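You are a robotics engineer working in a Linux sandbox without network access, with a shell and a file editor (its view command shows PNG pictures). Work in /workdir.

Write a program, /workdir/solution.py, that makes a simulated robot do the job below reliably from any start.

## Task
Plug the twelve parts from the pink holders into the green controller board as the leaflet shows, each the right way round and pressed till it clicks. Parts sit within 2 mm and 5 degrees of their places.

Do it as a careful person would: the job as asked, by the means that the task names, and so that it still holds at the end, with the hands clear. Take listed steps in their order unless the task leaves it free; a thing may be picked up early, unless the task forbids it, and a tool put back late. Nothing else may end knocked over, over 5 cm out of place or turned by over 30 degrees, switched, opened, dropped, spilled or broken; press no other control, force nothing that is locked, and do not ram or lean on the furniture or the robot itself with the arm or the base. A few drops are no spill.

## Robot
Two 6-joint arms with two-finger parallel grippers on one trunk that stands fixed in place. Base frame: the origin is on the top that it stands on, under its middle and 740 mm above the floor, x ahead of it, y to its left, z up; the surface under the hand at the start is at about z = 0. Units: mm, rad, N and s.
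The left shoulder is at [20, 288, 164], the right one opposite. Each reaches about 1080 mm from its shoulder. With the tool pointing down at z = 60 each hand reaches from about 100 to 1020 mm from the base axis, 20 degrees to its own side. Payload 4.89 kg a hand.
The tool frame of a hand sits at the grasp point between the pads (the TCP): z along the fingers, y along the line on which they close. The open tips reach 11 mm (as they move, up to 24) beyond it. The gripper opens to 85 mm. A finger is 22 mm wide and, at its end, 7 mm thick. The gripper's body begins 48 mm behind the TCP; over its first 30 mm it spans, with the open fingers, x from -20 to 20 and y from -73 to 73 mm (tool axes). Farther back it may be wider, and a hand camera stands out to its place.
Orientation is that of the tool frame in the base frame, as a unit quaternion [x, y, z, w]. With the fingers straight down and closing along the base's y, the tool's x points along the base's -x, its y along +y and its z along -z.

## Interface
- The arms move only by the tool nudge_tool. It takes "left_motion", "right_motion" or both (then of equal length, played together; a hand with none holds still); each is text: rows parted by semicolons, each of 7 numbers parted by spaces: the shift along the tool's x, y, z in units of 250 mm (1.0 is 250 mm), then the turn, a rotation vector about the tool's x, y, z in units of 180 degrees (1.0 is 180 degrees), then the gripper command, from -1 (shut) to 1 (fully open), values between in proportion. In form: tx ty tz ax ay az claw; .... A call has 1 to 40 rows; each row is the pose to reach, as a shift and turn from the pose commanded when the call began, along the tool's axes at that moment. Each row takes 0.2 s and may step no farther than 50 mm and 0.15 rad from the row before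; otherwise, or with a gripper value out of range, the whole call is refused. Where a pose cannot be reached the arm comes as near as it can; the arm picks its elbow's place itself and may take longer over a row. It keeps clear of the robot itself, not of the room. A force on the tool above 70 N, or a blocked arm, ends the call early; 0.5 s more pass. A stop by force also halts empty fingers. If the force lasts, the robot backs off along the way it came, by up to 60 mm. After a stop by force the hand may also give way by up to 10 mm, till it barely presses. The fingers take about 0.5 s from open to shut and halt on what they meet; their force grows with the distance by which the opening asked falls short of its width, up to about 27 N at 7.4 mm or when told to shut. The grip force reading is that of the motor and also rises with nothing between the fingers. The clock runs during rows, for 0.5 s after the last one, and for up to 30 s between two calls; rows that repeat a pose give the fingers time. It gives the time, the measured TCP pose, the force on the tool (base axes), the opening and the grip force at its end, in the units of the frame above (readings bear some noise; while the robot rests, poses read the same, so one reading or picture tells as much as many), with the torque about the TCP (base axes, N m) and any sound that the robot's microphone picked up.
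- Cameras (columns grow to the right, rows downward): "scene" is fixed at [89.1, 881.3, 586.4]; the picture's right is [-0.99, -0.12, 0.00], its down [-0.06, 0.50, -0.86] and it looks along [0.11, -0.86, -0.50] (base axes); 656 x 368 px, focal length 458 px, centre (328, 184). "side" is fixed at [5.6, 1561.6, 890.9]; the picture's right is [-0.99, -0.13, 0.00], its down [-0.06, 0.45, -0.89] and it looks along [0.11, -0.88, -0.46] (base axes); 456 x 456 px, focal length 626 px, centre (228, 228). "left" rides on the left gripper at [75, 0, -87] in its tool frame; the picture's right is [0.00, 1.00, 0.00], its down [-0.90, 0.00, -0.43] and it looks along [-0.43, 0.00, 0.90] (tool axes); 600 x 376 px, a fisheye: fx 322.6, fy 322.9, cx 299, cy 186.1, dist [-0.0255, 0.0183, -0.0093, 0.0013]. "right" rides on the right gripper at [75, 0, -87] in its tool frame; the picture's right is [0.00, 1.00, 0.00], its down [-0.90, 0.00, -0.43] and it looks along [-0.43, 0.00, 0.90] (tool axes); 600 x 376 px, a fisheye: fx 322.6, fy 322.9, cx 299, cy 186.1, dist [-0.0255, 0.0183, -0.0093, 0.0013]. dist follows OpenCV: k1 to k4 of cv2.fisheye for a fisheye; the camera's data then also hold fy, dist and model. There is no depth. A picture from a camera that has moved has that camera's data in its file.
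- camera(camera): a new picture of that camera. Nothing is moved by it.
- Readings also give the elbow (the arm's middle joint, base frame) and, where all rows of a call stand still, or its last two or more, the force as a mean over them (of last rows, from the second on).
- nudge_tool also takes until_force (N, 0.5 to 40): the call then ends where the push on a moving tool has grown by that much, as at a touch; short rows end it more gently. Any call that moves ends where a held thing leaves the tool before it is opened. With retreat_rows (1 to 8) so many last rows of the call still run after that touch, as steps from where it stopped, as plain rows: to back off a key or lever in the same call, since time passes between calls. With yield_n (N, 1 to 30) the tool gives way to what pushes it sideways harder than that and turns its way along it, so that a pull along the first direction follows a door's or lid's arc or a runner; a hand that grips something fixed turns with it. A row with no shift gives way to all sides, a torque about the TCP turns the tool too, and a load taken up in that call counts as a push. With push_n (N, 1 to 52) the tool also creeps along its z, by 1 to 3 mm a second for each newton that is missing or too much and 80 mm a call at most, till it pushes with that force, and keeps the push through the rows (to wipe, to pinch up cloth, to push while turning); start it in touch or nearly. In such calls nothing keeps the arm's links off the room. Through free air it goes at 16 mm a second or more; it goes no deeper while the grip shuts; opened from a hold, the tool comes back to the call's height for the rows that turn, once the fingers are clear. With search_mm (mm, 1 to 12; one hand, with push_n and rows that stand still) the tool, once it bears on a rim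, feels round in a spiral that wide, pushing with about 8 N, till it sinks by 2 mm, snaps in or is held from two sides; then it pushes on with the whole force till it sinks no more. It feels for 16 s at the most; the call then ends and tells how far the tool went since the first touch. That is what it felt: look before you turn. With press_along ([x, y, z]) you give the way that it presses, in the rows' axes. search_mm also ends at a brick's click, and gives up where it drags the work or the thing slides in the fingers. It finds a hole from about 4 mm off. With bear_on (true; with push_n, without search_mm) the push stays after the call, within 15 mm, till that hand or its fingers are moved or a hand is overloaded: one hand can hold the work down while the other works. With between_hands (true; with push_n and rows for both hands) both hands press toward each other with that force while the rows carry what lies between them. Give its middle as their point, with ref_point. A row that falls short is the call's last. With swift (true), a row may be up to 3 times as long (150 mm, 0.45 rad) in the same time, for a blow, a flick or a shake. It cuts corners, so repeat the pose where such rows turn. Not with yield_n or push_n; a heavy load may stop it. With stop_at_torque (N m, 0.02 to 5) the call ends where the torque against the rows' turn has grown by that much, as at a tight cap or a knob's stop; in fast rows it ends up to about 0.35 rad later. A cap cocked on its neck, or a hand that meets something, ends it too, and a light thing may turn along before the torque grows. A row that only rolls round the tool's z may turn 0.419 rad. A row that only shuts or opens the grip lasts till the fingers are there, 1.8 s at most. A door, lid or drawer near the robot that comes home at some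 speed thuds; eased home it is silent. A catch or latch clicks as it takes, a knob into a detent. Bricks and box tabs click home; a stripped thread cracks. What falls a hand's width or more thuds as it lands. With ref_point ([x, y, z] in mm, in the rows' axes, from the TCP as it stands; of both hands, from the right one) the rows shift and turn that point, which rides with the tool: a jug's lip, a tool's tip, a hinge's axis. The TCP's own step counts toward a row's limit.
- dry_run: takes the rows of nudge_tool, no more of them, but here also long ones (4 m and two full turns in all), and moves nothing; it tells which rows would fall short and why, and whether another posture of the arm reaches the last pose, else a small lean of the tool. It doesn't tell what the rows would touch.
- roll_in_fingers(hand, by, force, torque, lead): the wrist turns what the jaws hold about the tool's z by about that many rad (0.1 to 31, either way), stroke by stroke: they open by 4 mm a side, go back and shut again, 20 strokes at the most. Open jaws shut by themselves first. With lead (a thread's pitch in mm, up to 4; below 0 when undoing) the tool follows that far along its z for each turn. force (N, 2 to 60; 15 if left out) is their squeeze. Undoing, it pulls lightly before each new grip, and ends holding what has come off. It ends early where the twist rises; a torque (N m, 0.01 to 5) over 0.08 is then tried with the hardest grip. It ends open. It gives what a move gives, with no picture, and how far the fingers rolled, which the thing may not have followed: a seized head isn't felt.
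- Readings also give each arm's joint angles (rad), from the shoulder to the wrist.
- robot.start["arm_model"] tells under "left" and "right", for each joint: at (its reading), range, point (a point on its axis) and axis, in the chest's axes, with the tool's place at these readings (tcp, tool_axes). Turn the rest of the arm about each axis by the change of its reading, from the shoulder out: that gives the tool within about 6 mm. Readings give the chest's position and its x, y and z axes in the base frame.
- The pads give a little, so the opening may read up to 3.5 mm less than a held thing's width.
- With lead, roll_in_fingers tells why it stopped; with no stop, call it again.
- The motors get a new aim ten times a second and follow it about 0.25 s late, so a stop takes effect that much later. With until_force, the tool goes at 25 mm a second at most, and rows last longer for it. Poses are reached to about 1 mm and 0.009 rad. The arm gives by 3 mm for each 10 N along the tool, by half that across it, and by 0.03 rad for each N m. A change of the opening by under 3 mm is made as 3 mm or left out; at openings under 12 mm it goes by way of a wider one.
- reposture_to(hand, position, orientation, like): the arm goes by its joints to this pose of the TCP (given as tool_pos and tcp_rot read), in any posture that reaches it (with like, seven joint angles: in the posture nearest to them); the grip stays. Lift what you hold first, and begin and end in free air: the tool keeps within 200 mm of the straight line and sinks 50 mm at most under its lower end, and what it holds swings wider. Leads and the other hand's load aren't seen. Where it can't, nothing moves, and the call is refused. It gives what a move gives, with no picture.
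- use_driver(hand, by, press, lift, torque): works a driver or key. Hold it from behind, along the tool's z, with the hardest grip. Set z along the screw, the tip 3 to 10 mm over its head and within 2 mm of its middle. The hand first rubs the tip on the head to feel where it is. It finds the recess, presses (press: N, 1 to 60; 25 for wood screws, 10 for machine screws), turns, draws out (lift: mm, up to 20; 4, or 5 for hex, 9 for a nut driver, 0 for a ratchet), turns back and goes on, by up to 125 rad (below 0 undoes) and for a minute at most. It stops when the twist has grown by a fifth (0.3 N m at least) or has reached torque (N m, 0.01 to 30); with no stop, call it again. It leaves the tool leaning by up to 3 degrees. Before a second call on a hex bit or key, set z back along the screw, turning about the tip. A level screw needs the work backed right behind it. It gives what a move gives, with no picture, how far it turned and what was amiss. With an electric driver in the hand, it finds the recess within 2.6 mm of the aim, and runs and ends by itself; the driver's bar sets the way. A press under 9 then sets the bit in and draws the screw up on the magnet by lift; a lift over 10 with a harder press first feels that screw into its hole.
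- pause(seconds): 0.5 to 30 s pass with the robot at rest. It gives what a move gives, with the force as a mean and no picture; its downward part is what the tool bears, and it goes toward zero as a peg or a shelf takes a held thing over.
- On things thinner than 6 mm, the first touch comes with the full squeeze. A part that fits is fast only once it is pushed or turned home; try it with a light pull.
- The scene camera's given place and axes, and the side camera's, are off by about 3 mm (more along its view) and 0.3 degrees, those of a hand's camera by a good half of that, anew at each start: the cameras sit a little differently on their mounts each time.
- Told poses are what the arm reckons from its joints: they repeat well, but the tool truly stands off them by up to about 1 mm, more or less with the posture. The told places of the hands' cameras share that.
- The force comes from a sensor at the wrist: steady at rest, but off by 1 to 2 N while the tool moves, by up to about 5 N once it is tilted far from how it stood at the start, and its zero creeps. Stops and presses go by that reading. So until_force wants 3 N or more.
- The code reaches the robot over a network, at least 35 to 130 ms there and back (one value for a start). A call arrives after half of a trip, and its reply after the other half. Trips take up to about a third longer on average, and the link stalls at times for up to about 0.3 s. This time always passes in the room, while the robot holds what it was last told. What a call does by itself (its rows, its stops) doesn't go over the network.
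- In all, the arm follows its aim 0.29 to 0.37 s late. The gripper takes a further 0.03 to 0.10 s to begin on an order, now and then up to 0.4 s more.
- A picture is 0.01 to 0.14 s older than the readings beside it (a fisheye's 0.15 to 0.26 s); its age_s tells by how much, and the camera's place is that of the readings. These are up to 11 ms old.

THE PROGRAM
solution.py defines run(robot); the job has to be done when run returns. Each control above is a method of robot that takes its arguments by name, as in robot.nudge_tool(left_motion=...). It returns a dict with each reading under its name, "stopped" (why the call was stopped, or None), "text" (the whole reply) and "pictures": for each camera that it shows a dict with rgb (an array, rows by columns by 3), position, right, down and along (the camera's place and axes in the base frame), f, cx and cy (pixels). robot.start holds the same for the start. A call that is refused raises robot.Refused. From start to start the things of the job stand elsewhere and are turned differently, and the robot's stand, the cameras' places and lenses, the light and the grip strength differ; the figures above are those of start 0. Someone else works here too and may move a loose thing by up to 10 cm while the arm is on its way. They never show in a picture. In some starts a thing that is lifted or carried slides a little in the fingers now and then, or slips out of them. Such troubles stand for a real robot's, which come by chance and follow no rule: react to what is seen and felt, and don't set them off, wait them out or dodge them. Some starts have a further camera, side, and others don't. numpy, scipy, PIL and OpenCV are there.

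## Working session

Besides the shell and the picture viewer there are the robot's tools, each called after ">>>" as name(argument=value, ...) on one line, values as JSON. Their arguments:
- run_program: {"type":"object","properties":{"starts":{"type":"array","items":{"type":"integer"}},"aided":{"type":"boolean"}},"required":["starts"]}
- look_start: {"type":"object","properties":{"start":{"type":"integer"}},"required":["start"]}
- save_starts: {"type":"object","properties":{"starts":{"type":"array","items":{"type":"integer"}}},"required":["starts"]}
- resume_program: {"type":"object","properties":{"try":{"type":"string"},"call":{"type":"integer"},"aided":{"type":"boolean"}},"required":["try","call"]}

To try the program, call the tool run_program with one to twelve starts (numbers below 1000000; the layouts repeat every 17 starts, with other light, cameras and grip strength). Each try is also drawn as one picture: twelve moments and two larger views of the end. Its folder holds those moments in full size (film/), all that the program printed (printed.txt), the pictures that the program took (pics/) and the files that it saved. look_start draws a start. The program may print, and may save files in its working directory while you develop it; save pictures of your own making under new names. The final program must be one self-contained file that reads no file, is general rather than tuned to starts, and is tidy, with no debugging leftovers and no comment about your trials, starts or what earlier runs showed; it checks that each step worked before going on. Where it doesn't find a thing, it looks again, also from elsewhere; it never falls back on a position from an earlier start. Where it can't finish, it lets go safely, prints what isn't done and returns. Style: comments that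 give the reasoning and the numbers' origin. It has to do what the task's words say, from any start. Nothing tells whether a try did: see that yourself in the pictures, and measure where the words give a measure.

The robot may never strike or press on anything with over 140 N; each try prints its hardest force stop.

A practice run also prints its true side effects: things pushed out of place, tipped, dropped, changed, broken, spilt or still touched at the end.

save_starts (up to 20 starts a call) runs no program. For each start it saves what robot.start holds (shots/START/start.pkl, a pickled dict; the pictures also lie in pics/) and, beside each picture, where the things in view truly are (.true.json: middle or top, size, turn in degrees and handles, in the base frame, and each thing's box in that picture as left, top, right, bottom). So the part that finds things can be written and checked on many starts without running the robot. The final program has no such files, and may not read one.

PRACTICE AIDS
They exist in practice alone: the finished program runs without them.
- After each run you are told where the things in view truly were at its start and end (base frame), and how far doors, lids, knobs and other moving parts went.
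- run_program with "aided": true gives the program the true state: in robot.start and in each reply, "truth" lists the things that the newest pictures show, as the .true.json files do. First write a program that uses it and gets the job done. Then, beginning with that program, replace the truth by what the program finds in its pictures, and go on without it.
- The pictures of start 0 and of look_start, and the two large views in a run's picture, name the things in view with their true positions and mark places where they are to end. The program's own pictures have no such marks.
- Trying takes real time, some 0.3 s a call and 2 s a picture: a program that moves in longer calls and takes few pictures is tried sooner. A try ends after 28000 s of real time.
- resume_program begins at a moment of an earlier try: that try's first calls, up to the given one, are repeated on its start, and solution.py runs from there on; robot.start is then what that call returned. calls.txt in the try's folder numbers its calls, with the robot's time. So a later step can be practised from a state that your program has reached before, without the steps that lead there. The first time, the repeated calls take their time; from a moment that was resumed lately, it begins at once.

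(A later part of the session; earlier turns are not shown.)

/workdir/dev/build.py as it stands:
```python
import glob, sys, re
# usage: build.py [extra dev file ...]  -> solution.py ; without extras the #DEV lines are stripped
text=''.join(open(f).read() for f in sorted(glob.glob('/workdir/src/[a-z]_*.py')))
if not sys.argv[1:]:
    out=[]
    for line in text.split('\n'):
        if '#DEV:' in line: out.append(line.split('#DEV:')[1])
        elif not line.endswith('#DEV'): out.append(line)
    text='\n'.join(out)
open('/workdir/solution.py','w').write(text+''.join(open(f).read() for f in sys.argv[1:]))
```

```bash
cd /workdir; sed -n 1400,1900p solution.py
```

```text
    showing = [view for view in views if view.shows(view.project(around)).mean() > 0.7 and unit(view.eye - centre)[2] > 0.4]
    return sorted(showing, key=lambda view: length(view.eye - centre))[:count]


def find_parts(views, wanted, allowed, ground, taken):
    """Up to wanted[kind] parts of each kind, where `allowed` and not at the points taken[kind]."""
    def is_free(kind, point):
        return all(length((point - other)[:2]) > 14 for other in taken[kind] + [part.middle for part in found])

    guesses, found = [], []
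    for kind, centres in colour_patches(views, list(wanted), allowed).items():
        for centre in [centre for centre in centres if is_free(kind, centre)][:wanted[kind] + 6]:
            if best_views(views, centre, 1):
                search = Search(SHAPES[kind], best_views(views, centre, 3), centre, resting(SHAPES[kind], ground))
                where = search.improve(search.roughly(centre), search.FINE)[0]
                guesses.append(Part(kind, where, search.certainty(where)))
    # Greys and blacks look alike, so each place goes to the kind that is surest of it.
    for part in sorted(guesses, key=lambda part: -part.certainty):
        if (part.certainty > 0.1 and is_free(part.kind, part.middle)
                and [other.kind for other in found].count(part.kind) < wanted[part.kind]):
            found.append(part)
    return found


# ---------------------------------------------------------------- choosing grips

PAD_WIDTH, PAD_LENGTH = 22.0, 36.0
HOVER = 45.0      # how far over a grip the hand stops to look, and how far it lifts
# The costs in this section only rank the ways to go on; a plain grip from above costs about 2.
SETTING_DOWN, STANDING_UP = 2.0, 9.0


def headings(shape):
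    """The turns about a part's axis at which its body offers two opposite sides."""
    return np.linspace(0, 2 * np.pi, 12 if shape.is_round else 4, endpoint=False)


def clamps(shape):
    """A part's pairs of opposite faces: the pose of their middle (y across them), points on them, their distance."""
    grid = np.mgrid[-20:20:0.7, -20:20:0.7].reshape(2, -1).T      # about half a square mm each
    for heading in headings(shape):
        along, half = shape.half if abs(np.cos(heading)) > 0.5 else shape.half[::-1]
        # A round body gives each pad a line to press on; it holds as well as a strip 14 mm wide.
        face = grid[(np.abs(grid) < (7 if shape.is_round else along, (shape.top - shape.bottom) / 2)).all(1)]
        face = at_height(face * (1 / 7 if shape.is_round else 1, 1), 0)[:, (0, 2, 1)]
        yield pose(turn('z', heading), UP * (shape.bottom + shape.top) / 2), face, 2 * half
    # A part that lies where the fingers can't get at its sides is taken by its top and its foot.
    ends = grid[shape.inside(at_height(grid, 1.2)) & shape.inside(at_height(grid, shape.height - 1.2))]
    for axes in turn('x', (-np.pi / 2, np.pi / 2)):
        yield pose(axes, shape.middle), at_height(ends, 0) @ axes, shape.height


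class Grips:
    """Ways to hold a part by two opposite faces: tool poses in its frame, widths, and costs.

    The lean is the angle between the fingers and the part's axis. Grips of one family differ only in
    where the pads sit.
    """

    def __init__(self, shape):
        rows, slants = [], turn('y', rad([-8, 8, -22, 22, *range(-165, 181, 15)])) @ DOWN
        for family, ((middle, face, width), axes) in enumerate(itertools.product(clamps(shape), slants)):
            x, _, z = (face @ axes).T
            for aside in (0, -5, 5, -10, 10):
                between = np.abs(x - aside) < PAD_WIDTH / 2
                for depth in (3.2, 4.5, 6.5, 8, 10.5, 13, 16) if between.any() else ():
                    tip = z[between].min() - 0.25 + depth
                    touched = face[between & (z < tip) & (z > tip - PAD_LENGTH)]
                    area = 0.5 * len(touched)
                    if area > 25 and tip < z.max() + 8:
                        cost = 200 / area + 8 / depth + (touched[:, 0].mean() / 5) ** 2 + abs(aside) / 8
                        rows.append((middle @ pose(axes, axes @ (aside, 0, tip - tip_reach(width))), width, cost, family))
        self.tools, self.widths, self.costs, self.families = map(np.array, zip(*rows))
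        self.leans = np.arccos(-self.tools[:, 2, 2].clip(-1, 1))
        self.costs += 3 * (np.abs(self.tools[:, 2, 1]) > 0.5)      # a top and a foot are no smooth faces

    def best(self, costs, most):
        """The cheapest grip of each of the cheapest families."""
        order = np.argsort(costs)[:np.isfinite(costs).sum()]
        return order[np.sort(np.unique(self.families[order], return_index=True)[1])][:most]


class SkewGrips(Grips):
    """Grips across a part's corners, for one that lies where no two opposite faces can be got at.

    It turns as the pads shut, so that these only serve to fetch it to a better place.
    """

    def __init__(self, part):
        yaws, leans, rolls, asides, depths = np.array(list(itertools.product(
            rad(range(0, 360, 15)), rad(range(-60, 61, 15)), rad([0, -20, 20]), (0, 5, 9), (-1, 3, 6)))).T
        shape = part.shape
        axes = part.pose[:3, :3].T @ turn('z', yaws) @ turn('y', leans) @ turn('x', rolls) @ DOWN
        closing = axes[..., 1]
        across = (shape.hull - shape.middle) @ closing.T
        self.widths = 3 * np.ceil(np.ptp(across, axis=0) / 3)
        # The fingertips go `depths` beyond the part's middle; leaning ones take it nearer to their lower edge.
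        shifts = np.c_[asides * np.sign(leans), (across.min(0) + across.max(0)) / 2, depths - tip_reach(self.widths)]
        self.tools = pose(axes, shape.middle + (axes @ shifts[..., None])[..., 0])
        # The more skew and the shallower a grip is, the likelier the pads squeeze the part out.
        square = np.maximum(np.abs(closing).max(1), length(closing[:, :2]) * shape.is_round)
        self.costs = (np.arccos(square.clip(max=1)) / rad(13)) ** 2 + (6 - depths) ** 2 / 10 + (asides / 5) ** 2
        self.families = np.arange(len(axes)) // 9


GRIPS = {kind: Grips(shape) for kind, shape in SHAPES.items()}


def hover_over(tools, height=HOVER):
    """The tool drawn back the steepest way along which the pads keep their planes."""
    closing = tools[..., :3, 1]
    return shifted(tools, height * unit(UP - closing * closing[..., 2:]))


def slant_costs(tools):
    """The more a hand slants, the nearer its body comes to the bench; beyond 66 degrees it lies on it."""
    down, roll = -tools[..., 2, 2], np.abs(tools[..., 2, 1])
    return np.where((down > 0.4) & (roll < 0.6), 3 * (1 - down) + 6 * roll ** 2, np.inf)


def room_costs(room, tools, widths, play):
    """How near fingers that open by `play` a side come to things on the bench; inf where they would touch."""
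    costs = np.zeros(len(tools))
    for width in np.unique(widths):
        for gap, height in ((width + 2 * play, 0), (width, 0), (width + 2 * play, 8), (width + 2 * play, 20)):
            outline = hand_points(gap)
            for some in batches(np.nonzero(np.isfinite(costs) & (widths == width))[0], 500):
                points = place(hover_over(tools[some], height), outline)
                cells = FINE.index(points)
                # Only the fingertips may come as near as a millimetre.
                over = points[..., 2] - np.where(outline[:, 2] < -20, 6, 1)
                worry = (room.wary[cells] + 0.5 - over).max(1).clip(0, 4) * 0.7
                costs[some] = np.where((over > room.near[cells]).all(1), np.maximum(costs[some], worry), np.inf)
    return costs


def arm_costs(arm, tools):
    """What it takes the arm to come down to each of the tool poses; inf where it can't."""
    joints = joints_for(arm.side, np.array([tools, hover_over(tools), shifted(tools, HOVER * UP)]))
    costs = np.full(len(tools), np.inf)
    for some in batches(np.nonzero(np.ptp(joints, axis=0).max(-1) < 0.6)[0], 200):
        clearance = arm.own_clearance(joints[:, some]).min(0)
        some, clearance = some[clearance > 0], clearance[clearance > 0]
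        if len(some):
            rooms = np.min([arm.cell.room_at_parks(arm, angles[some]) for angles in joints[:2]], 0)
            clearance = np.minimum(clearance, rooms.max(1))
            costs[some] = np.where(clearance > 0, 2.5 * np.exp(-clearance.clip(0) / 8), np.inf)
    return costs


class Move:
    """One pick and where it leads: into the socket, or to a better place on the bench."""

    def __init__(self, cost, arm, grips, index, goal, plugs):
        self.cost, self.arm, self.index, self.goal, self.plugs = cost, arm, index, goal, plugs
        self.grips, self.grip, self.width = grips, grips.tools[index], grips.widths[index]
        self.is_skew = isinstance(grips, SkewGrips)
        self.play = 5.0      # by how much the fingers open round the part, on each side


class Planner:
    """Finds the best way to bring a part to one of its seats, or nearer to that by way of a spot on the bench."""

    def __init__(self, cell, part, seats, spots):
        self.cell, self.part, self.seats, self.spots = cell, part, seats, np.array(spots)
        self.grips = grips = GRIPS[part.kind]
        # Leaning grips push less straight, so they are for what can't be done otherwise.
        self.plugging = np.tile(np.where(grips.leans < rad(46), (grips.leans / rad(11)) ** 2, np.inf), (len(seats), 1))
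        self.by_arm = {arm: np.full(grips.families.max() + 1, np.inf) for arm in cell.arms}
        for seat, costs in zip(seats, self.plugging):
            some = np.isfinite(costs)
            costs[some] += room_costs(cell.room, seat @ grips.tools[some], grips.widths[some], 3.5)
            some = grips.best(costs + grips.costs, 200)
            for arm, families in self.by_arm.items():
                np.minimum.at(families, grips.families[some], arm_costs(arm, seat @ grips.tools[some]))

    def picking_costs(self):
        """For each grip the cost of taking the part with it, and by how much the fingers can open round it."""
        grips, tools = self.grips, self.part.pose @ self.grips.tools
        costs = grips.costs + slant_costs(tools)
        for tool in self.part.failed:
            miss = offset(tool, tools)
            costs += 5 * np.exp(-(length(miss[:, :3]) / 6) ** 2 - (length(miss[:, 3:]) / 0.4) ** 2)
        some, plays = np.isfinite(costs), np.full(len(costs), 5.0)
        wide, narrow = (room_costs(self.cell.room, tools[some], grips.widths[some], play) for play in (5, 2.5))
        costs[some] += np.minimum(wide, narrow + 2)
        plays[some] = np.where(wide <= narrow + 2, 5, 2.5)
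        return costs, plays

    def resting_poses(self, face):
        """The part on the bench at each of the spots, turned by `face` and then every way round."""
        shape = self.part.shape
        rotations = turn('z', np.arange(12) * np.pi / 6) @ face
        poses = pose(rotations, self.spots[:, None] - rotations @ shape.middle).reshape(-1, 4, 4)
        poses[:, 2, 3] -= place(poses, shape.hull)[..., 2].min(1)
        return poses

    def on_bare_bench(self, where, costs):
        """The costs of the grips, with their slant at this pose; inf for those that would touch the bench."""
        tools = where @ self.grips.tools
        costs = costs + slant_costs(tools)
        for width in np.unique(self.grips.widths):
            some = np.isfinite(costs) & (self.grips.widths == width)
            lowest = (tools[some, 2, :3] @ hand_points(width).T).min(1) + tools[some, 2, 3]
            costs[some] += np.where(lowest > 1, 0, np.inf)
        return costs

    def onward_costs(self, poses):
        """What is still to do from each resting pose: a pick that plugs the part in, or that stands it up."""
        grips, least = self.grips, np.full(len(poses), np.inf)
        for arm in self.cell.arms:
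            later = self.plugging.min(0) + self.by_arm[arm][grips.families]
            if poses[0, 2, 2] < 0.5:
                later = np.minimum(later, np.where(grips.leans < rad(46), STANDING_UP, np.inf))
            costs = self.on_bare_bench(poses[0], grips.costs + later)
            for grip in grips.best(costs, 16):
                some = least > costs[grip] + 0.5
                least[some] = np.minimum(least[some], costs[grip] + arm_costs(arm, poses[some] @ grips.tools[grip]))
        return least

    def cheapest(self, best, picks, grips, goals, costs, plugs):
        """Of the moves with these grips, goals and costs so far, the best if it beats `best`; else that."""
        for arm, picking in picks(grips).items():
            totals = costs + picking
            for some in batches(np.argsort(totals), 150):
                some = some[totals[some] < (best.cost if best else np.inf)]
                if not len(some):
                    break
                tools = goals[some] @ self.grips.tools[grips[some]]
                totals[some] += arm_costs(arm, tools)
                if not plugs:
                    totals[some] += room_costs(self.cell.room, tools, self.grips.widths[grips[some]], 5)
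                i = some[totals[some].argmin()]
                if totals[i] < (best.cost if best else np.inf):
                    best = Move(totals[i], arm, self.grips, grips[i], goals[i], plugs)
        return best

    def set_down(self, best, picks, picking):
        shape = self.part.shape
        for face in [np.eye(3), *turn('x', np.pi / 2) @ turn('z', headings(shape))] if len(self.spots) else ():
            poses = self.resting_poses(face)
            # A part that stands on a narrow foot may topple.
            wobble = 8 * face[2, 2] * (np.abs(shape.blocks[1][0][:, 1]).max() < 2)
            costs = self.on_bare_bench(poses[0], picking + SETTING_DOWN + wobble)
            grips = self.grips.best(costs, 30)
            if len(grips) and (not best or costs[grips[0]] + (1 if face[2, 2] > 0.5 else 6) < best.cost):
                costs = np.add.outer(costs[grips], self.onward_costs(poses) + 0.1 * (np.arange(len(poses)) // 12))
                best = self.cheapest(best, picks, np.repeat(grips, len(poses)), np.tile(poses, (len(grips), 1, 1)),
                                     costs.ravel(), False)
        return best

    def fetch(self, where, picks, picking):
        """The best move to one of the spots that leaves the part the same way up as at this pose."""
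        if not len(self.spots):
            return None
        some = np.nonzero(np.isfinite(picking))[0]
        in_reach = picking.copy()
        in_reach[some] += np.min(list(picks(some).values()), 0)
        poses, grips = self.resting_poses(where[:3, :3]), self.grips.best(in_reach, 60)
        costs = np.add.outer(picking[grips], 0.1 * (np.arange(len(poses)) // 12))
        return self.cheapest(None, picks, np.repeat(grips, len(poses)), np.tile(poses, (len(grips), 1, 1)),
                             costs.ravel(), False)

    def next_move(self):
        """None if the part can't be gripped as it lies."""
        def picks(grips):
            distinct, back = np.unique(grips, return_inverse=True)
            return {arm: arm_costs(arm, self.part.pose @ self.grips.tools[distinct])[back] for arm in self.cell.arms}

        best = None
        picking, plays = self.picking_costs()
        for seat, costs in zip(self.seats, self.plugging + picking):
            grips = self.grips.best(costs, 200)
            best = self.cheapest(best, picks, grips, np.tile(seat, (len(grips), 1, 1)), costs[grips], True)
        best = self.set_down(best, picks, picking) or self.fetch(self.part.pose, picks, picking)
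        if not best:
            self.grips = SkewGrips(self.part)
            picking, plays = self.picking_costs()
            best = self.fetch(self.part.pose, picks, picking)
        if best:
            best.play = plays[best.index]
        return best

    def put_away(self, move):
        """The best way to set down a part that is already held."""
        def picks(_):
            return {move.arm: 0}

        self.grips, picking = move.grips, np.where(np.arange(len(move.grips.costs)) == move.index, 0, np.inf)
        best = None if move.is_skew else self.set_down(None, picks, picking)
        best = best or self.fetch(move.goal, picks, picking)
        if best is None:
            raise Trouble(f'no place for the {self.part.kind}')
        return best


def handiest(cell, part, costs, tools, ends):
    """Of several strokes with shut fingers, the arm and the number of the best."""
    costs = costs + room_costs(cell.room, tools, np.zeros(len(tools)), 0)
    costs = np.array([costs + np.maximum(arm_costs(arm, tools), arm_costs(arm, ends))
                      + 0.01 * length(offset(arm.tool, tools) * (0.1, 0.1, 0.1, 9, 9, 9)) for arm in cell.arms])
    if not np.isfinite(costs.min()):
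        raise Stuck(f'no way to get at the {part.kind}')
    arm, best = np.unravel_index(costs.argmin(), costs.shape)
    return cell.arms[arm], best


def plan_press(cell, part):
    """The arm and the tool pose with which shut fingers touch the middle of the part's top."""
    yaws, leans = np.array(list(itertools.product(rad(np.arange(0, 360, 30)), rad([0, -10, 10, -20, 20, -30, 30])))).T
    axes = part.pose[:3, :3] @ turn('z', yaws) @ turn('y', leans) @ DOWN
    # Leaning fingers touch with their lower edge.
    edges = np.c_[-PAD_WIDTH / 2 * np.sign(leans), 0 * leans, np.full(len(leans), tip_reach(0))]
    tools = pose(axes, place(part.pose, part.shape.height * UP[None]) - (axes @ edges[..., None])[..., 0])
    arm, best = handiest(cell, part, (leans / rad(11)) ** 2, tools, tools)
    return arm, tools[best]


def plan_shove(cell, part, target):
    """The arm, and the tool poses between which shut fingers push the part along, rather towards the target."""
    ways, yaws, leans, depths = np.array(list(itertools.product(
        rad(np.arange(0, 360, 30)), rad([0, 90, 180, 270]), rad(range(-60, 61, 15)), (4, 7, 12)))).T
    pushes, axes = turn('z', ways)[..., 0], turn('z', ways + yaws) @ turn('y', leans) @ DOWN
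    hull = place(part.pose, part.shape.hull) - part.middle
    tips = box((-PAD_WIDTH / 2, -9, -12), (PAD_WIDTH / 2, 9, 0)) @ axes.swapaxes(1, 2)
    behind = (hull @ pushes.T).min(0) - (tips @ pushes[..., None]).max((1, 2)) - 3
    over = hull[:, 2].max() - depths - tips[..., 2].min(1)
    tools = pose(axes, part.middle + behind[:, None] * pushes + np.outer(over, UP) - tip_reach(0) * axes[..., 2])
    ends = shifted(tools, 33 * pushes)
    # A little chance keeps it from repeating a push that does nothing.
    towards = pushes @ unit(target - part.middle)
    costs = np.where(towards > -0.3, 12 / depths + (leans / rad(20)) ** 2 - 2 * towards, np.inf)
    arm, best = handiest(cell, part, costs + np.repeat(2 * cell.random.random(12), len(costs) // 12), tools, ends)
    return arm, tools[best], ends[best]


# ---------------------------------------------------------------- what is where

SURE = 0.225      # from close by a part's certainty is 0.25 or more, and that of anything else 0.2 or less


def patch(centre, half):
    """Points over a piece of the bench."""
    return np.array([(centre[0] + a * half[0], centre[1] + b * half[1], 10)
                     for a in np.linspace(-1, 1, 5) for b in np.linspace(-1, 1, 5)])


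class Scene:
    """What the robot knows of the bench, the board and the parts, and how it looks for more."""

    def __init__(self, cell):
        self.cell, self.bench = cell, Bench()
        self.board = None
        self.loose, self.plugged = [], {}                  # the plugged ones by socket
        self.mistaken = {kind: [] for kind in SHAPES}      # places where a close look found no such part
        self.last_seen = {}                                # by kind: where a part went missing
        self.busy = []                                     # places that seemed bare, but weren't

    @property
    def parts(self):
        return self.loose + list(self.plugged.values())

    def missing(self, kind):
        return COUNTS[kind] - [part.kind for part in self.parts].count(kind)

    def see(self, points, distances, tilt=0.0, avoid=(), arms=None, side=np.zeros(3)):
        """A list with a view of the points from a hand; it is empty if no hand gets there."""
        if self.cell.is_late:
            return []
        options = [(cost, tool, arm) for arm in arms or self.cell.arms
                   for cost, tool in viewpoints(arm, points, distances, tilt, avoid, side)]
        for _, tool, arm in sorted(options, key=lambda option: option[0])[:4]:
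            try:
                self.cell.make_way(arm, joints_for(arm.side, tool)[None])
                if arm.opening < 85:
                    arm.set_opening(85)
                arm.go(tool)
            except Trouble:
                continue
            return [arm.look()]
        return []

    def first_look(self):
        """The start's pictures give the walls, so that the hands can go up for a view of the whole."""
        cell, pictures = self.cell, self.cell.robot.start['pictures']
        for arm in cell.arms:
            arm.frame = arm.view(pictures[arm.name])
            self.bench.add(arm.frame)
        fixed = View(pictures['scene'])
        cell.mask_robot(fixed)
        balance(fixed)
        self.bench.add(fixed)
        self.bench.update()
        room = self.bench.room()
        cell.room.back_wall, cell.room.right_wall = room.back_wall, room.right_wall
        for arm in cell.arms:
            arm.slide(shifted(arm.tool, UP * max(350 - arm.tool[2, 3], 0)), 40)
        # The board is likely to be in the middle of the bench's right part; if not, all along it is tried.
        for y in (room.right_wall + 600, 0, -400, 400):
            self.map_bench(patch((370, y), (130, 300)), [430, 480, 530])
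            if self.bench.board is not None:
                return
        raise Trouble('no board in sight')

    def map_bench(self, points, distances, tilt=0.0):
        views = self.see(points, distances, tilt)
        for view in views:
            self.bench.add(view)
            if self.board is None:
                # The leaflet's pictures of the board are green too, but smaller and further back.
                boards = [where for where in self.bench.rectangles(self.bench.green, BOARD_HALF) if where[0, 3] < 600]
                self.bench.board = boards[0] if boards else self.bench.board
            self.bench.update()
            self.cell.room = self.bench.room()
            if self.bench.board is not None:
                self.map_heights()
        return views

    def survey(self, rows, columns, distances, tilt=0.0):
        """Views of the bench round the board, row by row to and fro."""
        half = (rows[0] - rows[1]) / 2, abs(columns[0] - columns[1]) / 2 + 15
        return [view for i, y in enumerate(columns) for x in rows[::(-1) ** i]
                for view in self.map_bench(patch(self.bench.board[:2, 3] + (x, y), half), distances, tilt)]

    def overview(self):
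        return self.survey((90, -140), (340, 113, -113, -340), [320, 370, 430])

    def measure_board(self, views):
        """The board's pose, and with it how the hands' cameras sit, from views with the hands turned about."""
        guess, close = self.bench.board, []
        for arm in self.cell.arms:
            own = []
            for tilt in rad([0, 30, 30]):
                own += self.see(patch(guess[:2, 3], (60, 90)), [190, 230, 280, 350], tilt, own, [arm])
            close += own
        for view in sorted(close + views, key=lambda view: length(view.eye - guess[:3, 3]))[:4]:
            board, share = fit_board(close + views, rough_board(view, guess), (5, 5, 0.3, 0.03),
                                     [arm.mount for arm in self.cell.arms], reaches=(5, 4, 3, 2, 2, 1.5, 1.5))
            if share > 0.3:      # about 0.55 if right, and under 0.2 if the wrong way round
                self.board = self.bench.board = board
                self.map_heights()
                return close
        raise Trouble("the board's sockets weren't recognised")

    def seats(self, index):
        """The poses in which a part sits right in this socket."""
        kind, x, y = SOCKETS[index]
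        shape = SHAPES[kind]
        return self.board @ pose(turn('z', np.arange(shape.turns) * np.pi), (x, y, RIM_TOP - shape.bottom))

    def board_as_seen(self, view, index):
        """The board's pose by the empty sockets round this one. It shares the arm's errors at this view."""
        near = (length(RIM_POINTS[:, :2] - SOCKETS[index][1:]) < 85) & ~np.isin(RIM_OWNERS, list(self.plugged))
        for part in self.plugged.values():
            view.cover(place(part.pose, part.shape.hull), 2)
        board, share = fit_board([view], self.board, (1, 1, 0.1, 0.002), use=near, reaches=(4, 3, 2, 1.5))
        return board if share > 0.2 else self.board

    def map_heights(self, without=None):
        """Tells the room how high things stand, leaving out one part."""
        bench = self.bench
        heights, possible = np.zeros((2,) + FINE.shape, np.float32)
        prisms = []
        for holder in bench.holders:      # the walls of its nests stand 6 mm high, anywhere but at its edge
            prisms.append((heights, place(holder, at_height(rectangle(*2 * HOLDER_HALF), HOLDER_TOP))))
            prisms.append((possible, place(holder, at_height(rectangle(*2 * HOLDER_HALF - 20), HOLDER_TOP + 6))))
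        if self.board is None:
            prisms.append((heights, place(bench.board, at_height(rectangle(*2 * PLATE_HALF), SHAFT_TOP))))
        else:
            outlines = [(rectangle(*2 * PLATE_HALF), PLATE_TOP), (rectangle(*2 * BOARD_HALF), BOARD_TOP + 1)]
            for kind, x, y in SOCKETS:
                outlines += ([(rectangle(17, 17, x, y), RIM_TOP), (circle(6, x, y), SHAFT_TOP)] if kind == 'knob' else
                             [(grown(PLUGS[kind], PLAY + RIM_WIDTH) + (x, y), RIM_TOP)])
            prisms += [(heights, place(self.board, at_height(*outline))) for outline in outlines]
        for part in self.parts:
            if part is not without:
                prisms += [(heights, place(part.pose, corners)) for corners in part.shape.corners]
                if not part.examined:
                    prisms.append((possible, place(part.pose, part.shape.hull * 1.15)))
        for image, corners in sorted(prisms, key=lambda prism: prism[1][:, 2].max()):
            FINE.fill(image, corners, corners[:, 2].max())
        heights[~FINE.copied(MAP, bench.flat)] = 60
        self.cell.room.set_heights(heights, possible)

    def free_spots(self, near):
        """A few places on bare bench with room all round, handy for the arms and near a point."""
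        points = MAP.points()
        bare = (MAP.copied(FINE, self.cell.room.wary) < 1) & (self.bench.wood > 0.6 * self.bench.seen)
        for point in self.busy:
            bare &= length((points - point)[..., :2]) > 30
        free = ndimage.distance_transform_edt(bare) * MAP.cell
        shoulder = np.min([length(points[..., :2] - SHOULDER[:2] * (1, side)) for side in (1, -1)], 0)
        # A part that slips or topples rolls a little, and shouldn't end against the leaflet or a wall.
        edge = ndimage.distance_transform_edt(self.bench.flat) * MAP.cell
        costs = np.where(free > 32, length(points - near) / 150 + (90 - free).clip(0) / 15 + (170 - edge).clip(0) / 50
                         + (340 - shoulder).clip(0) / 40 + (150 - points[..., 0]).clip(0) / 40, np.inf)
        spots = []
        while len(spots) < 8 and np.isfinite(costs.min()):
            spots.append(points.reshape(-1, 3)[costs.argmin()].copy())
            costs[length(points - spots[-1]) < 100] = np.inf
        return spots
```

```bash
cd /workdir; sed -n 1900,2400p solution.py
```

```text
        return spots

    def planner(self, part, index):
        seats = self.seats(index)
        self.map_heights(without=part)
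        return Planner(self.cell, part, seats, self.free_spots(seats[0, :3, 3]))

    def find(self, views, kinds, on_board):
        """Looks in the views for the parts of these kinds that aren't accounted for, and returns the new ones."""
        allowed = opened(self.bench.flat, 2) & (on_board | ~self.bench.footprint(self.board, BOARD_HALF))
        taken = {kind: [part.middle for part in self.parts] + self.mistaken[kind] for kind in kinds}
        found = find_parts(views, {kind: self.missing(kind) for kind in kinds}, SPOTS.copied(MAP, allowed),
                           self.cell.room.near, taken)
        self.loose += found
        self.map_heights()
        return found

    def lose(self, part):
        self.loose.remove(part)
        self.last_seen[part.kind] = part.middle
        self.map_heights()

    def recognise(self, part, views, ground):
        """The part's best fit, as Search gives it.

        A grey part may turn out to be another of the greys; the one that had that name then takes this one's.
        """
        plugged, fits = [other.kind for other in self.plugged.values()], []
        for kind in [kind for kind in GREYS if kind not in plugged] if part.kind in GREYS else [part.kind]:
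            search = Search(SHAPES[kind], views, part.middle, resting(SHAPES[kind], ground, part.refuted))
            fits.append((kind, *search.best_fit(part.middle)))
        # It takes a clear sight of another kind to change the name.
        kind, *fit = max(fits, key=lambda fit: fit[1] if fit[0] == part.kind else min(fit[1] - 0.03, 5 * fit[1] - 1.25))
        if kind != part.kind:
            for other in self.loose:
                if other.kind == kind:
                    other.kind, other.examined = part.kind, False
            part.kind = kind
        return fit

    def examine(self, part, least=SURE):
        """Measures the part's pose from close by; if it isn't there, it counts as missing."""
        self.map_heights(without=part)
        ground = self.cell.room.near
        self.map_heights()
        views, side, certainty = [], np.zeros(3), 0
        for tilt in rad([0, 40, 45, 45]):
            around, distances = part.middle + box((-20, -20, -10), (20, 20, 12)), [130, 145, 165, 190, 230]
            # One camera's errors are much the same in all its views, so the same hand goes on looking.
            new = self.see(around, distances, tilt, views, [view.arm for view in views[:1]], side)
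            views += new or self.see(around, distances + [300, 380], tilt, views)
            if len(views) < 2:
                continue
            certainty, where, lead = self.recognise(part, views, ground)
            if certainty < 0.6 * least:
                break
            part.pose = where
            if certainty > 0.25 and lead > 0.08 and (where[2, 2] > 0.7 or len(views) > 2) and part.refuted is None:
                break
            # A part on its side shows which way round it is at its two ends.
            side = (-1) ** len(views) * where[:3, 2] * (1, 1, 0)
        part.examined, part.refuted = certainty > least, None
        if not part.examined:
            self.mistaken[part.kind].append(part.middle)
            self.lose(part)
        self.map_heights()

    def searches(self, kind):
        """Views of ever more of the bench, each time with the certainty that a close look must then give."""
        if kind in self.last_seen:
            views = []
            for tilt in rad([0, 25, 25]):      # a loose thing is moved by 100 mm at most
                views += self.see(patch(self.last_seen[kind], (115, 115)), [240, 280, 330], tilt, views)
            yield views, SURE
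        self.bench.fade()
        yield self.overview(), SURE
        self.mistaken[kind].clear()
        yield self.survey((190, 20, -150, -300), range(550, -551, -220), [220, 260, 320, 400], rad(20)), 0.7 * SURE

    def confirm(self, kinds, least=SURE):
        """Examines the loose parts of these kinds that need it; a change of names may add to them."""
        for _ in range(6):
            part = next((part for part in self.loose if part.kind in kinds and not part.examined), None)
            if part:
                self.examine(part, least)

    def seek(self, kind):
        """Looks for the missing parts of a kind till close looks confirm them."""
        if kind in GREYS and kind not in self.last_seen:      # it may have been taken for one of the others
            self.confirm(GREYS)
        for views, least in self.searches(kind) if self.missing(kind) else ():
            for _ in range(3):
                found = self.find(views, [kind], True)
                self.confirm([kind], least)
                if not self.missing(kind):
                    return
                if not found:
                    break

    def part_for(self, index):
        """The loose part for a socket, as seen from close by."""
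        kind, seat = SOCKETS[index][0], self.seats(index)[0, :3, 3]

        def nearest():
            return sorted((part for part in self.loose if part.kind == kind),
                          key=lambda part: (part.cornered, length(part.middle - seat)))

        for _ in range(3):
            if nearest() and not nearest()[0].examined:
                self.examine(nearest()[0])
        if self.missing(kind):
            self.seek(kind)
        for part in nearest():
            if part.examined:
                return part
        raise Stuck(f'no {kind} to be seen')

    def inspect(self):
        """Looks the board over. A part that doesn't show in its seat counts as loose again."""
        views = []
        for tilt in rad([0, 25, 25]):
            views += self.see(patch(self.board[:2, 3], (60, 90)), [190, 230, 280, 350], tilt, views)
        for index, part in list(self.plugged.items()):
            showing = best_views(views, part.middle, 3)
            if showing:
                search = Search(part.shape, showing, part.middle)
                where = search.improve(part.pose[None], search.FINE, 1, np.diag([1.0, 1, 1, 0, 0, 1]))
                # Seated parts score above 0.4, and empty sockets below 0.3.
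                if search.score(where)[0] < 0.35 or length(offset(part.pose, where[0])[:3]) > 3:
                    part.examined = part.pressed = False
                    self.loose.append(self.plugged.pop(index))


# ---------------------------------------------------------------- handling the parts

PUSH = 30.0      # N; the stiffest plugs take 24


def in_tool_axes(tool, sizes):
    """The freedom, for Search.improve, of shifts and turns of these sizes along the tool's axes."""
    return np.kron(np.eye(2), tool[:3, :3]) * sizes


def come_over(arm, tool, hover):
    arm.cell.make_way(arm, joints_for(arm.side, np.array([tool, hover])))
    arm.go(hover)


def push_down(arm, tools, force, **options):
    arm.play(tools, push_n=force, press_along=list(-arm.tool[2, :3]), **options)


class Hand:
    """One arm's work on one part, from the pick to letting go."""

    def __init__(self, scene, part, index, move):
        self.scene, self.cell, self.part, self.index = scene, scene.cell, part, index
        self.move, self.arm = move, move.arm
        self.source = part.pose
        self.held = None      # the part's pose in the tool frame
        self.low = False      # whether the fingers are down among the things
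        self.misfit = False

    def work(self):
        """Makes the move; True if the part has clicked home. Whatever happens, the hand ends empty and clear."""
        try:
            self.pick()
            if self.move.plugs:
                return self.plug()
            self.set_down(self.move.goal)
            return False
        except Trouble:
            self.recover()
            raise

    def last_look(self):
        """The part may have been moved meanwhile, and from here the arm's own errors are those of the grip."""
        part = self.part
        search = Search(part.shape, [self.arm.look()], part.middle)
        where = search.improve(search.improve(part.pose[None], search.CLOSE, 1, LEVEL * 0.7), search.FINE, 1, LEVEL)[0]
        miss = offset(part.pose, where)
        if search.sharpness(where) > 0.2 and length(miss[:3]) < 6 and length(miss[3:]) < 0.2:
            # One view tells a round part's spin less well than the views before did.
            part.pose = nudged(part.pose, miss * (1, 1, 1, 1, 1, 0.4 if part.shape.is_round else 1))
        elif len(part.failed) < 3:      # after that, close looks have confirmed it often enough
            raise Trouble(f'the {part.kind} has moved')

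    def pick(self):
        arm, part, move = self.arm, self.part, self.move
        tool = part.pose @ move.grip
        part.failed.append(tool)
        self.scene.map_heights()
        arm.set_opening(max(move.width + 2 * move.play, 45))      # wide enough to see between the fingers
        come_over(arm, tool, hover_over(tool))
        part.examined = False
        self.last_look()
        self.source, tool = part.pose, part.pose @ move.grip
        arm.opening, self.low = move.width + 2 * move.play, True
        arm.reach(hover_over(tool, 30))
        arm.slide(tool, until_force=7)
        if length(offset(tool, arm.tool)[:3]) > 2:
            raise Trouble(f'the fingers met something beside the {part.kind}')
        arm.set_opening(0)
        self.check_grip()
        # The pads have centred and squared it.
        self.held = inverse(arm.tool) @ part.pose
        self.held[1, 3], self.held[:3, :3] = inverse(move.grip)[1, 3], move.grip[:3, :3].T
        arm.load = place(self.held, part.shape.hull)
        self.scene.map_heights(without=part)
        self.lift()
        self.check_grip()
        part.failed.clear()

    def check_grip(self, too_wide=2.0):
        # The pads give, so the opening may read up to 3.5 mm less than the width. In a skew grip the part turns.
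        if not (6 if self.move.is_skew else self.move.width - 3.5) < self.arm.gap < self.move.width + too_wide:
            raise Trouble(f'the fingers stand {self.arm.gap:.0f} mm apart, which is not the {self.part.kind}')

    def lift(self):
        self.arm.reach(shifted(self.arm.tool, HOVER * UP), 10)
        self.low = False

    def measure_hold(self, view):
        """Finds how the part sits in the fingers: it may have slid along the pads or turned between them."""
        shape, tool = self.part.shape, self.arm.tool
        expected = tool @ self.held
        middle = place(expected, shape.middle[None])[0]

        def prior(poses):
            miss = offset(expected, poses)
            return -0.025 * np.log1p(np.c_[length(miss[:, :3]) / 2, length(miss[:, 3:]) / 0.08] ** 2).sum(1)

        # One view doesn't tell distance, so the depth in the fingers is left as it was gripped.
        search, freedom = Search(shape, [view], middle, prior), in_tool_axes(tool, (1, 0.6, 0, 0, 1, 0))
        steps = [(x, 0, 0, 0, angle, 0) for x in range(-6, 9) for angle in rad(range(-24, 25, 6))]
        poses = stepped(expected, shape.middle, steps @ in_tool_axes(tool, 1).T)
        poses = search.improve(np.r_[expected[None], search.distinct(poses, search.CLOSE, 6)], search.CLOSE, 3, freedom)
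        where = search.improve(poses, search.FINE, 1, freedom)[0]
        # A part that has slid down looks as if it were off to one side; what exceeds the grip's 1 mm is taken as such.
        shift, sight = place(where, shape.middle[None])[0] - middle, unit(middle - view.eye)
        falling = sight * sight[2] - UP
        slid = max(shift @ unit(falling) - 1, 0) / max(length(falling), 0.3)
        if slid > 0.5:
            where = search.improve(shifted(where, sight * slid / max(-sight[2], 0.5))[None], search.FINE, 1, freedom)[0]
        if search.sharpness(where) > 0.15:
            self.held = inverse(tool) @ where
            self.arm.load = place(self.held, shape.hull)

    def carry(self, goal):
        """Brings the part to 20 mm over the goal, and returns a view from there."""
        arm, tool = self.arm, goal @ inverse(self.held)
        come_over(arm, tool, shifted(tool, HOVER * UP))
        self.low = True
        arm.slide(shifted(tool, 20 * UP), until_force=7)
        self.check_grip(np.inf)
        if arm.tool[2, 3] > tool[2, 3] + 23:
            self.scene.busy.append(goal[:3, 3])
            raise Trouble(f'something is in the way of the {self.part.kind}')
        view = arm.look()
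        self.measure_hold(view)
        view.cover(place(arm.tool @ self.held, self.part.shape.hull), 3)
        return view

    def let_go(self, play):
        arm = self.arm
        if self.held is not None:
            self.part.pose = arm.tool @ self.held
            self.part.refuted = self.part.pose if self.misfit else None
        self.held, arm.load = None, np.zeros((0, 3))
        arm.set_opening(min(max(arm.gap, self.move.width) + 2 * play, 85))
        if self.low:
            arm.reach(hover_over(arm.tool), 10)
            self.low = False

    def set_down(self, goal, wherever=False):
        self.carry(goal)
        arm, tool = self.arm, goal @ inverse(self.held)
        if not arm.slide(shifted(tool, 5 * UP), until_force=5)['stopped']:
            arm.slide(shifted(tool, -8 * UP), 1.5, until_force=4)
        self.check_grip(np.inf)
        if arm.tool[2, 3] > tool[2, 3] + 8 and not wherever:      # the thinnest part is 9 mm thick
            self.scene.busy.append(goal[:3, 3])
            raise Trouble(f'something lies where the {self.part.kind} was to go')
        self.let_go(5)

    def plug(self):
        arm, scene, part = self.arm, self.scene, self.part
        board = scene.board_as_seen(self.carry(self.move.goal), self.index)
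        seat = board @ inverse(scene.board) @ self.move.goal
        tool = seat @ inverse(self.held)
        entry = SHAFT_TOP - RIM_TOP if part.kind == 'knob' else part.shape.bottom
        arm.reach(shifted(tool, (entry + 2.5) * UP))
        self.check_grip()
        clicks = self.cell.clicks

        def stands_proud():      # a plug that doesn't fit stops 5 mm short or more
            return self.cell.clicks == clicks and arm.tool[2, 3] > tool[2, 3] + 2.5

        push_down(arm, [arm.tool] * 5, PUSH, search_mm=3)
        if part.shape.is_round and stands_proud():
            # The pads don't square a round part, so its key may be a few degrees off: it is twisted to and fro.
            angles = rad([0, 4, -4, 8, -8, 12, -12])
            for start, end in zip(angles, angles[1:]):
                twists = np.outer(np.r_[np.linspace(0, end - start, 8), [end - start] * 3], (0, 0, 0, 0, 0, 1))
                push_down(arm, stepped(arm.tool, place(self.held, part.shape.middle[None])[0], twists), PUSH / 2)
                if not stands_proud():
                    break
            if self.cell.clicks == clicks:
                push_down(arm, [arm.tool] * 8, PUSH)
        if stands_proud():
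            self.misfit = True
            raise Trouble(f"the {part.kind} doesn't go in")
        self.let_go(3.5)
        if self.cell.clicks > clicks:
            part.pose = self.move.goal
        return self.cell.clicks > clicks

    def recover(self):
        """Puts down what is still held, at last where it came from, and clears the fingers."""
        arm, part = self.arm, self.part
        for tries_left in range(4, -1, -1):
            if self.held is None or arm.gap < 1.5:
                break
            try:
                if self.low:
                    self.lift()
                if tries_left > 1:
                    self.set_down(self.scene.planner(part, self.index).put_away(self.move).goal)
                else:
                    self.set_down(self.source, wherever=True)
            except Trouble:
                continue
        slipped = self.held is not None
        if slipped and arm.gap > 1.5:      # it can't be taken anywhere, so it goes straight down till it rests
            arm.slide(shifted(arm.tool, -UP * arm.tool[2, 3]), until_force=5)
            self.low = True
        try:
            self.let_go(self.move.play)
        finally:
            if slipped:
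                self.scene.lose(part)


def press_home(scene, part, seat):
    """Presses with shut fingers on a part that stands in its socket; True if it is then home."""
    cell = scene.cell
    part.pose, part.pressed, part.examined = seat, True, False
    scene.map_heights(without=part)
    arm, tool = plan_press(cell, part)
    scene.map_heights()
    arm.set_opening(0)
    come_over(arm, tool, shifted(tool, HOVER * UP))
    clicks = cell.clicks
    try:
        arm.reach(shifted(tool, 12 * UP))
        push_down(arm, [arm.tool] * 14, PUSH + 5)
        # One that doesn't click now has clicked before, if it is as low as its seat.
        return cell.clicks > clicks or arm.tool[2, 3] < tool[2, 3] + 1.5
    finally:
        arm.reach(shifted(tool, HOVER * UP))


def shove(scene, part):
    """Gives a part that no grip gets at a gentle push, so that it comes to lie otherwise."""
    scene.map_heights()
    part.examined, part.cornered = False, True
    arm, tool, end = plan_shove(scene.cell, part, (scene.free_spots(part.middle) + [scene.board[:3, 3]])[0])
    part.cornered = False
    arm.set_opening(0)
    come_over(arm, tool, shifted(tool, HOVER * UP))
    try:
        if not arm.slide(tool, until_force=5)['stopped']:
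            arm.slide(end, until_force=7)
            way = (arm.tool - tool)[:3, 3] * (1, 1, 0)
            part.pose = shifted(part.pose, 0.85 * way)      # the fingers start a few mm short of it
            arm.slide(shifted(arm.tool, -3 * unit(way)))
    finally:
        arm.reach(shifted(arm.tool, HOVER * UP))


# ---------------------------------------------------------------- the job

def work_on(scene, index):
    """One pick, press or shove towards filling the socket."""
    part, home = scene.part_for(index), False
    misses = offset(scene.seats(index), part.pose)
    standing_in = (length(misses[:, :2]) < 2.5) & (misses[:, 2] < 7) & (length(misses[:, 3:]) < rad(7))
    if standing_in.any() and not part.pressed:
        home = press_home(scene, part, scene.seats(index)[standing_in.argmax()])
    elif len(part.failed) > 5:      # what looks like the part but can't be gripped may be something else
        scene.mistaken[part.kind].append(part.middle)
        scene.lose(part)
    else:
        part.pressed = False
        move = scene.planner(part, index).next_move()
        if not move and scene.map_bench(patch(part.middle, (60, 60)), [220, 280, 340]):
            move = scene.planner(part, index).next_move()      # the bench beside it may only have been unseen
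        if move:
            home = Hand(scene, part, index, move).work()
        else:
            shove(scene, part)
    if home:
        scene.loose.remove(part)
        scene.plugged[index], part.examined = part, True


def fill_socket(scene, index, reasons):
    effort = 0
    for arm in scene.cell.arms:
        arm.blocked.clear()
    # Turning a part over takes up to four picks; the rest is for slips and misses.
    while index not in scene.plugged and effort < 16 and not scene.cell.is_late:
        effort += 1
        try:
            work_on(scene, index)
        except Trouble as trouble:
            reasons[index] = trouble
            effort += 6 * isinstance(trouble, Stuck)
        scene.map_heights()


def run(robot):
    scene, reasons = Scene(Cell(robot)), {}
    try:
        scene.first_look()
        views = scene.overview()
        views += scene.measure_board(views)
    except Trouble as trouble:
        print(f'Nothing is plugged in: {trouble}.')
        return
    scene.find(views, list(SHAPES), False)
    views.clear()
    for _ in range(3):
        for index in range(len(SOCKETS)):
            if index not in scene.plugged:
                fill_socket(scene, index, reasons)
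        scene.inspect()
        if len(scene.plugged) == len(SOCKETS):
            break
    for arm in sorted(scene.cell.arms, key=lambda arm: arm.tool[2, 3]):
        try:
            arm.go_joints(PARKS[0])
        except Trouble:
            continue      # it stays where it last looked from, which is clear of the board too
    for index, (kind, _, _) in enumerate(SOCKETS):
        if index not in scene.plugged:
            reason = reasons.get(index, 'time has run out' if scene.cell.is_late else 'it is not seen in its seat')
            print(f'Not done: part {index + 1} of 12, the {kind} ({reason}).')
```

```bash
cd /workdir; python dev/build.py dev/r_wrap.py; du -sh runs; df -h . | tail -1
```

```text
5.5G	runs
/dev/vda        252G  7.3G   74G   9% /
```

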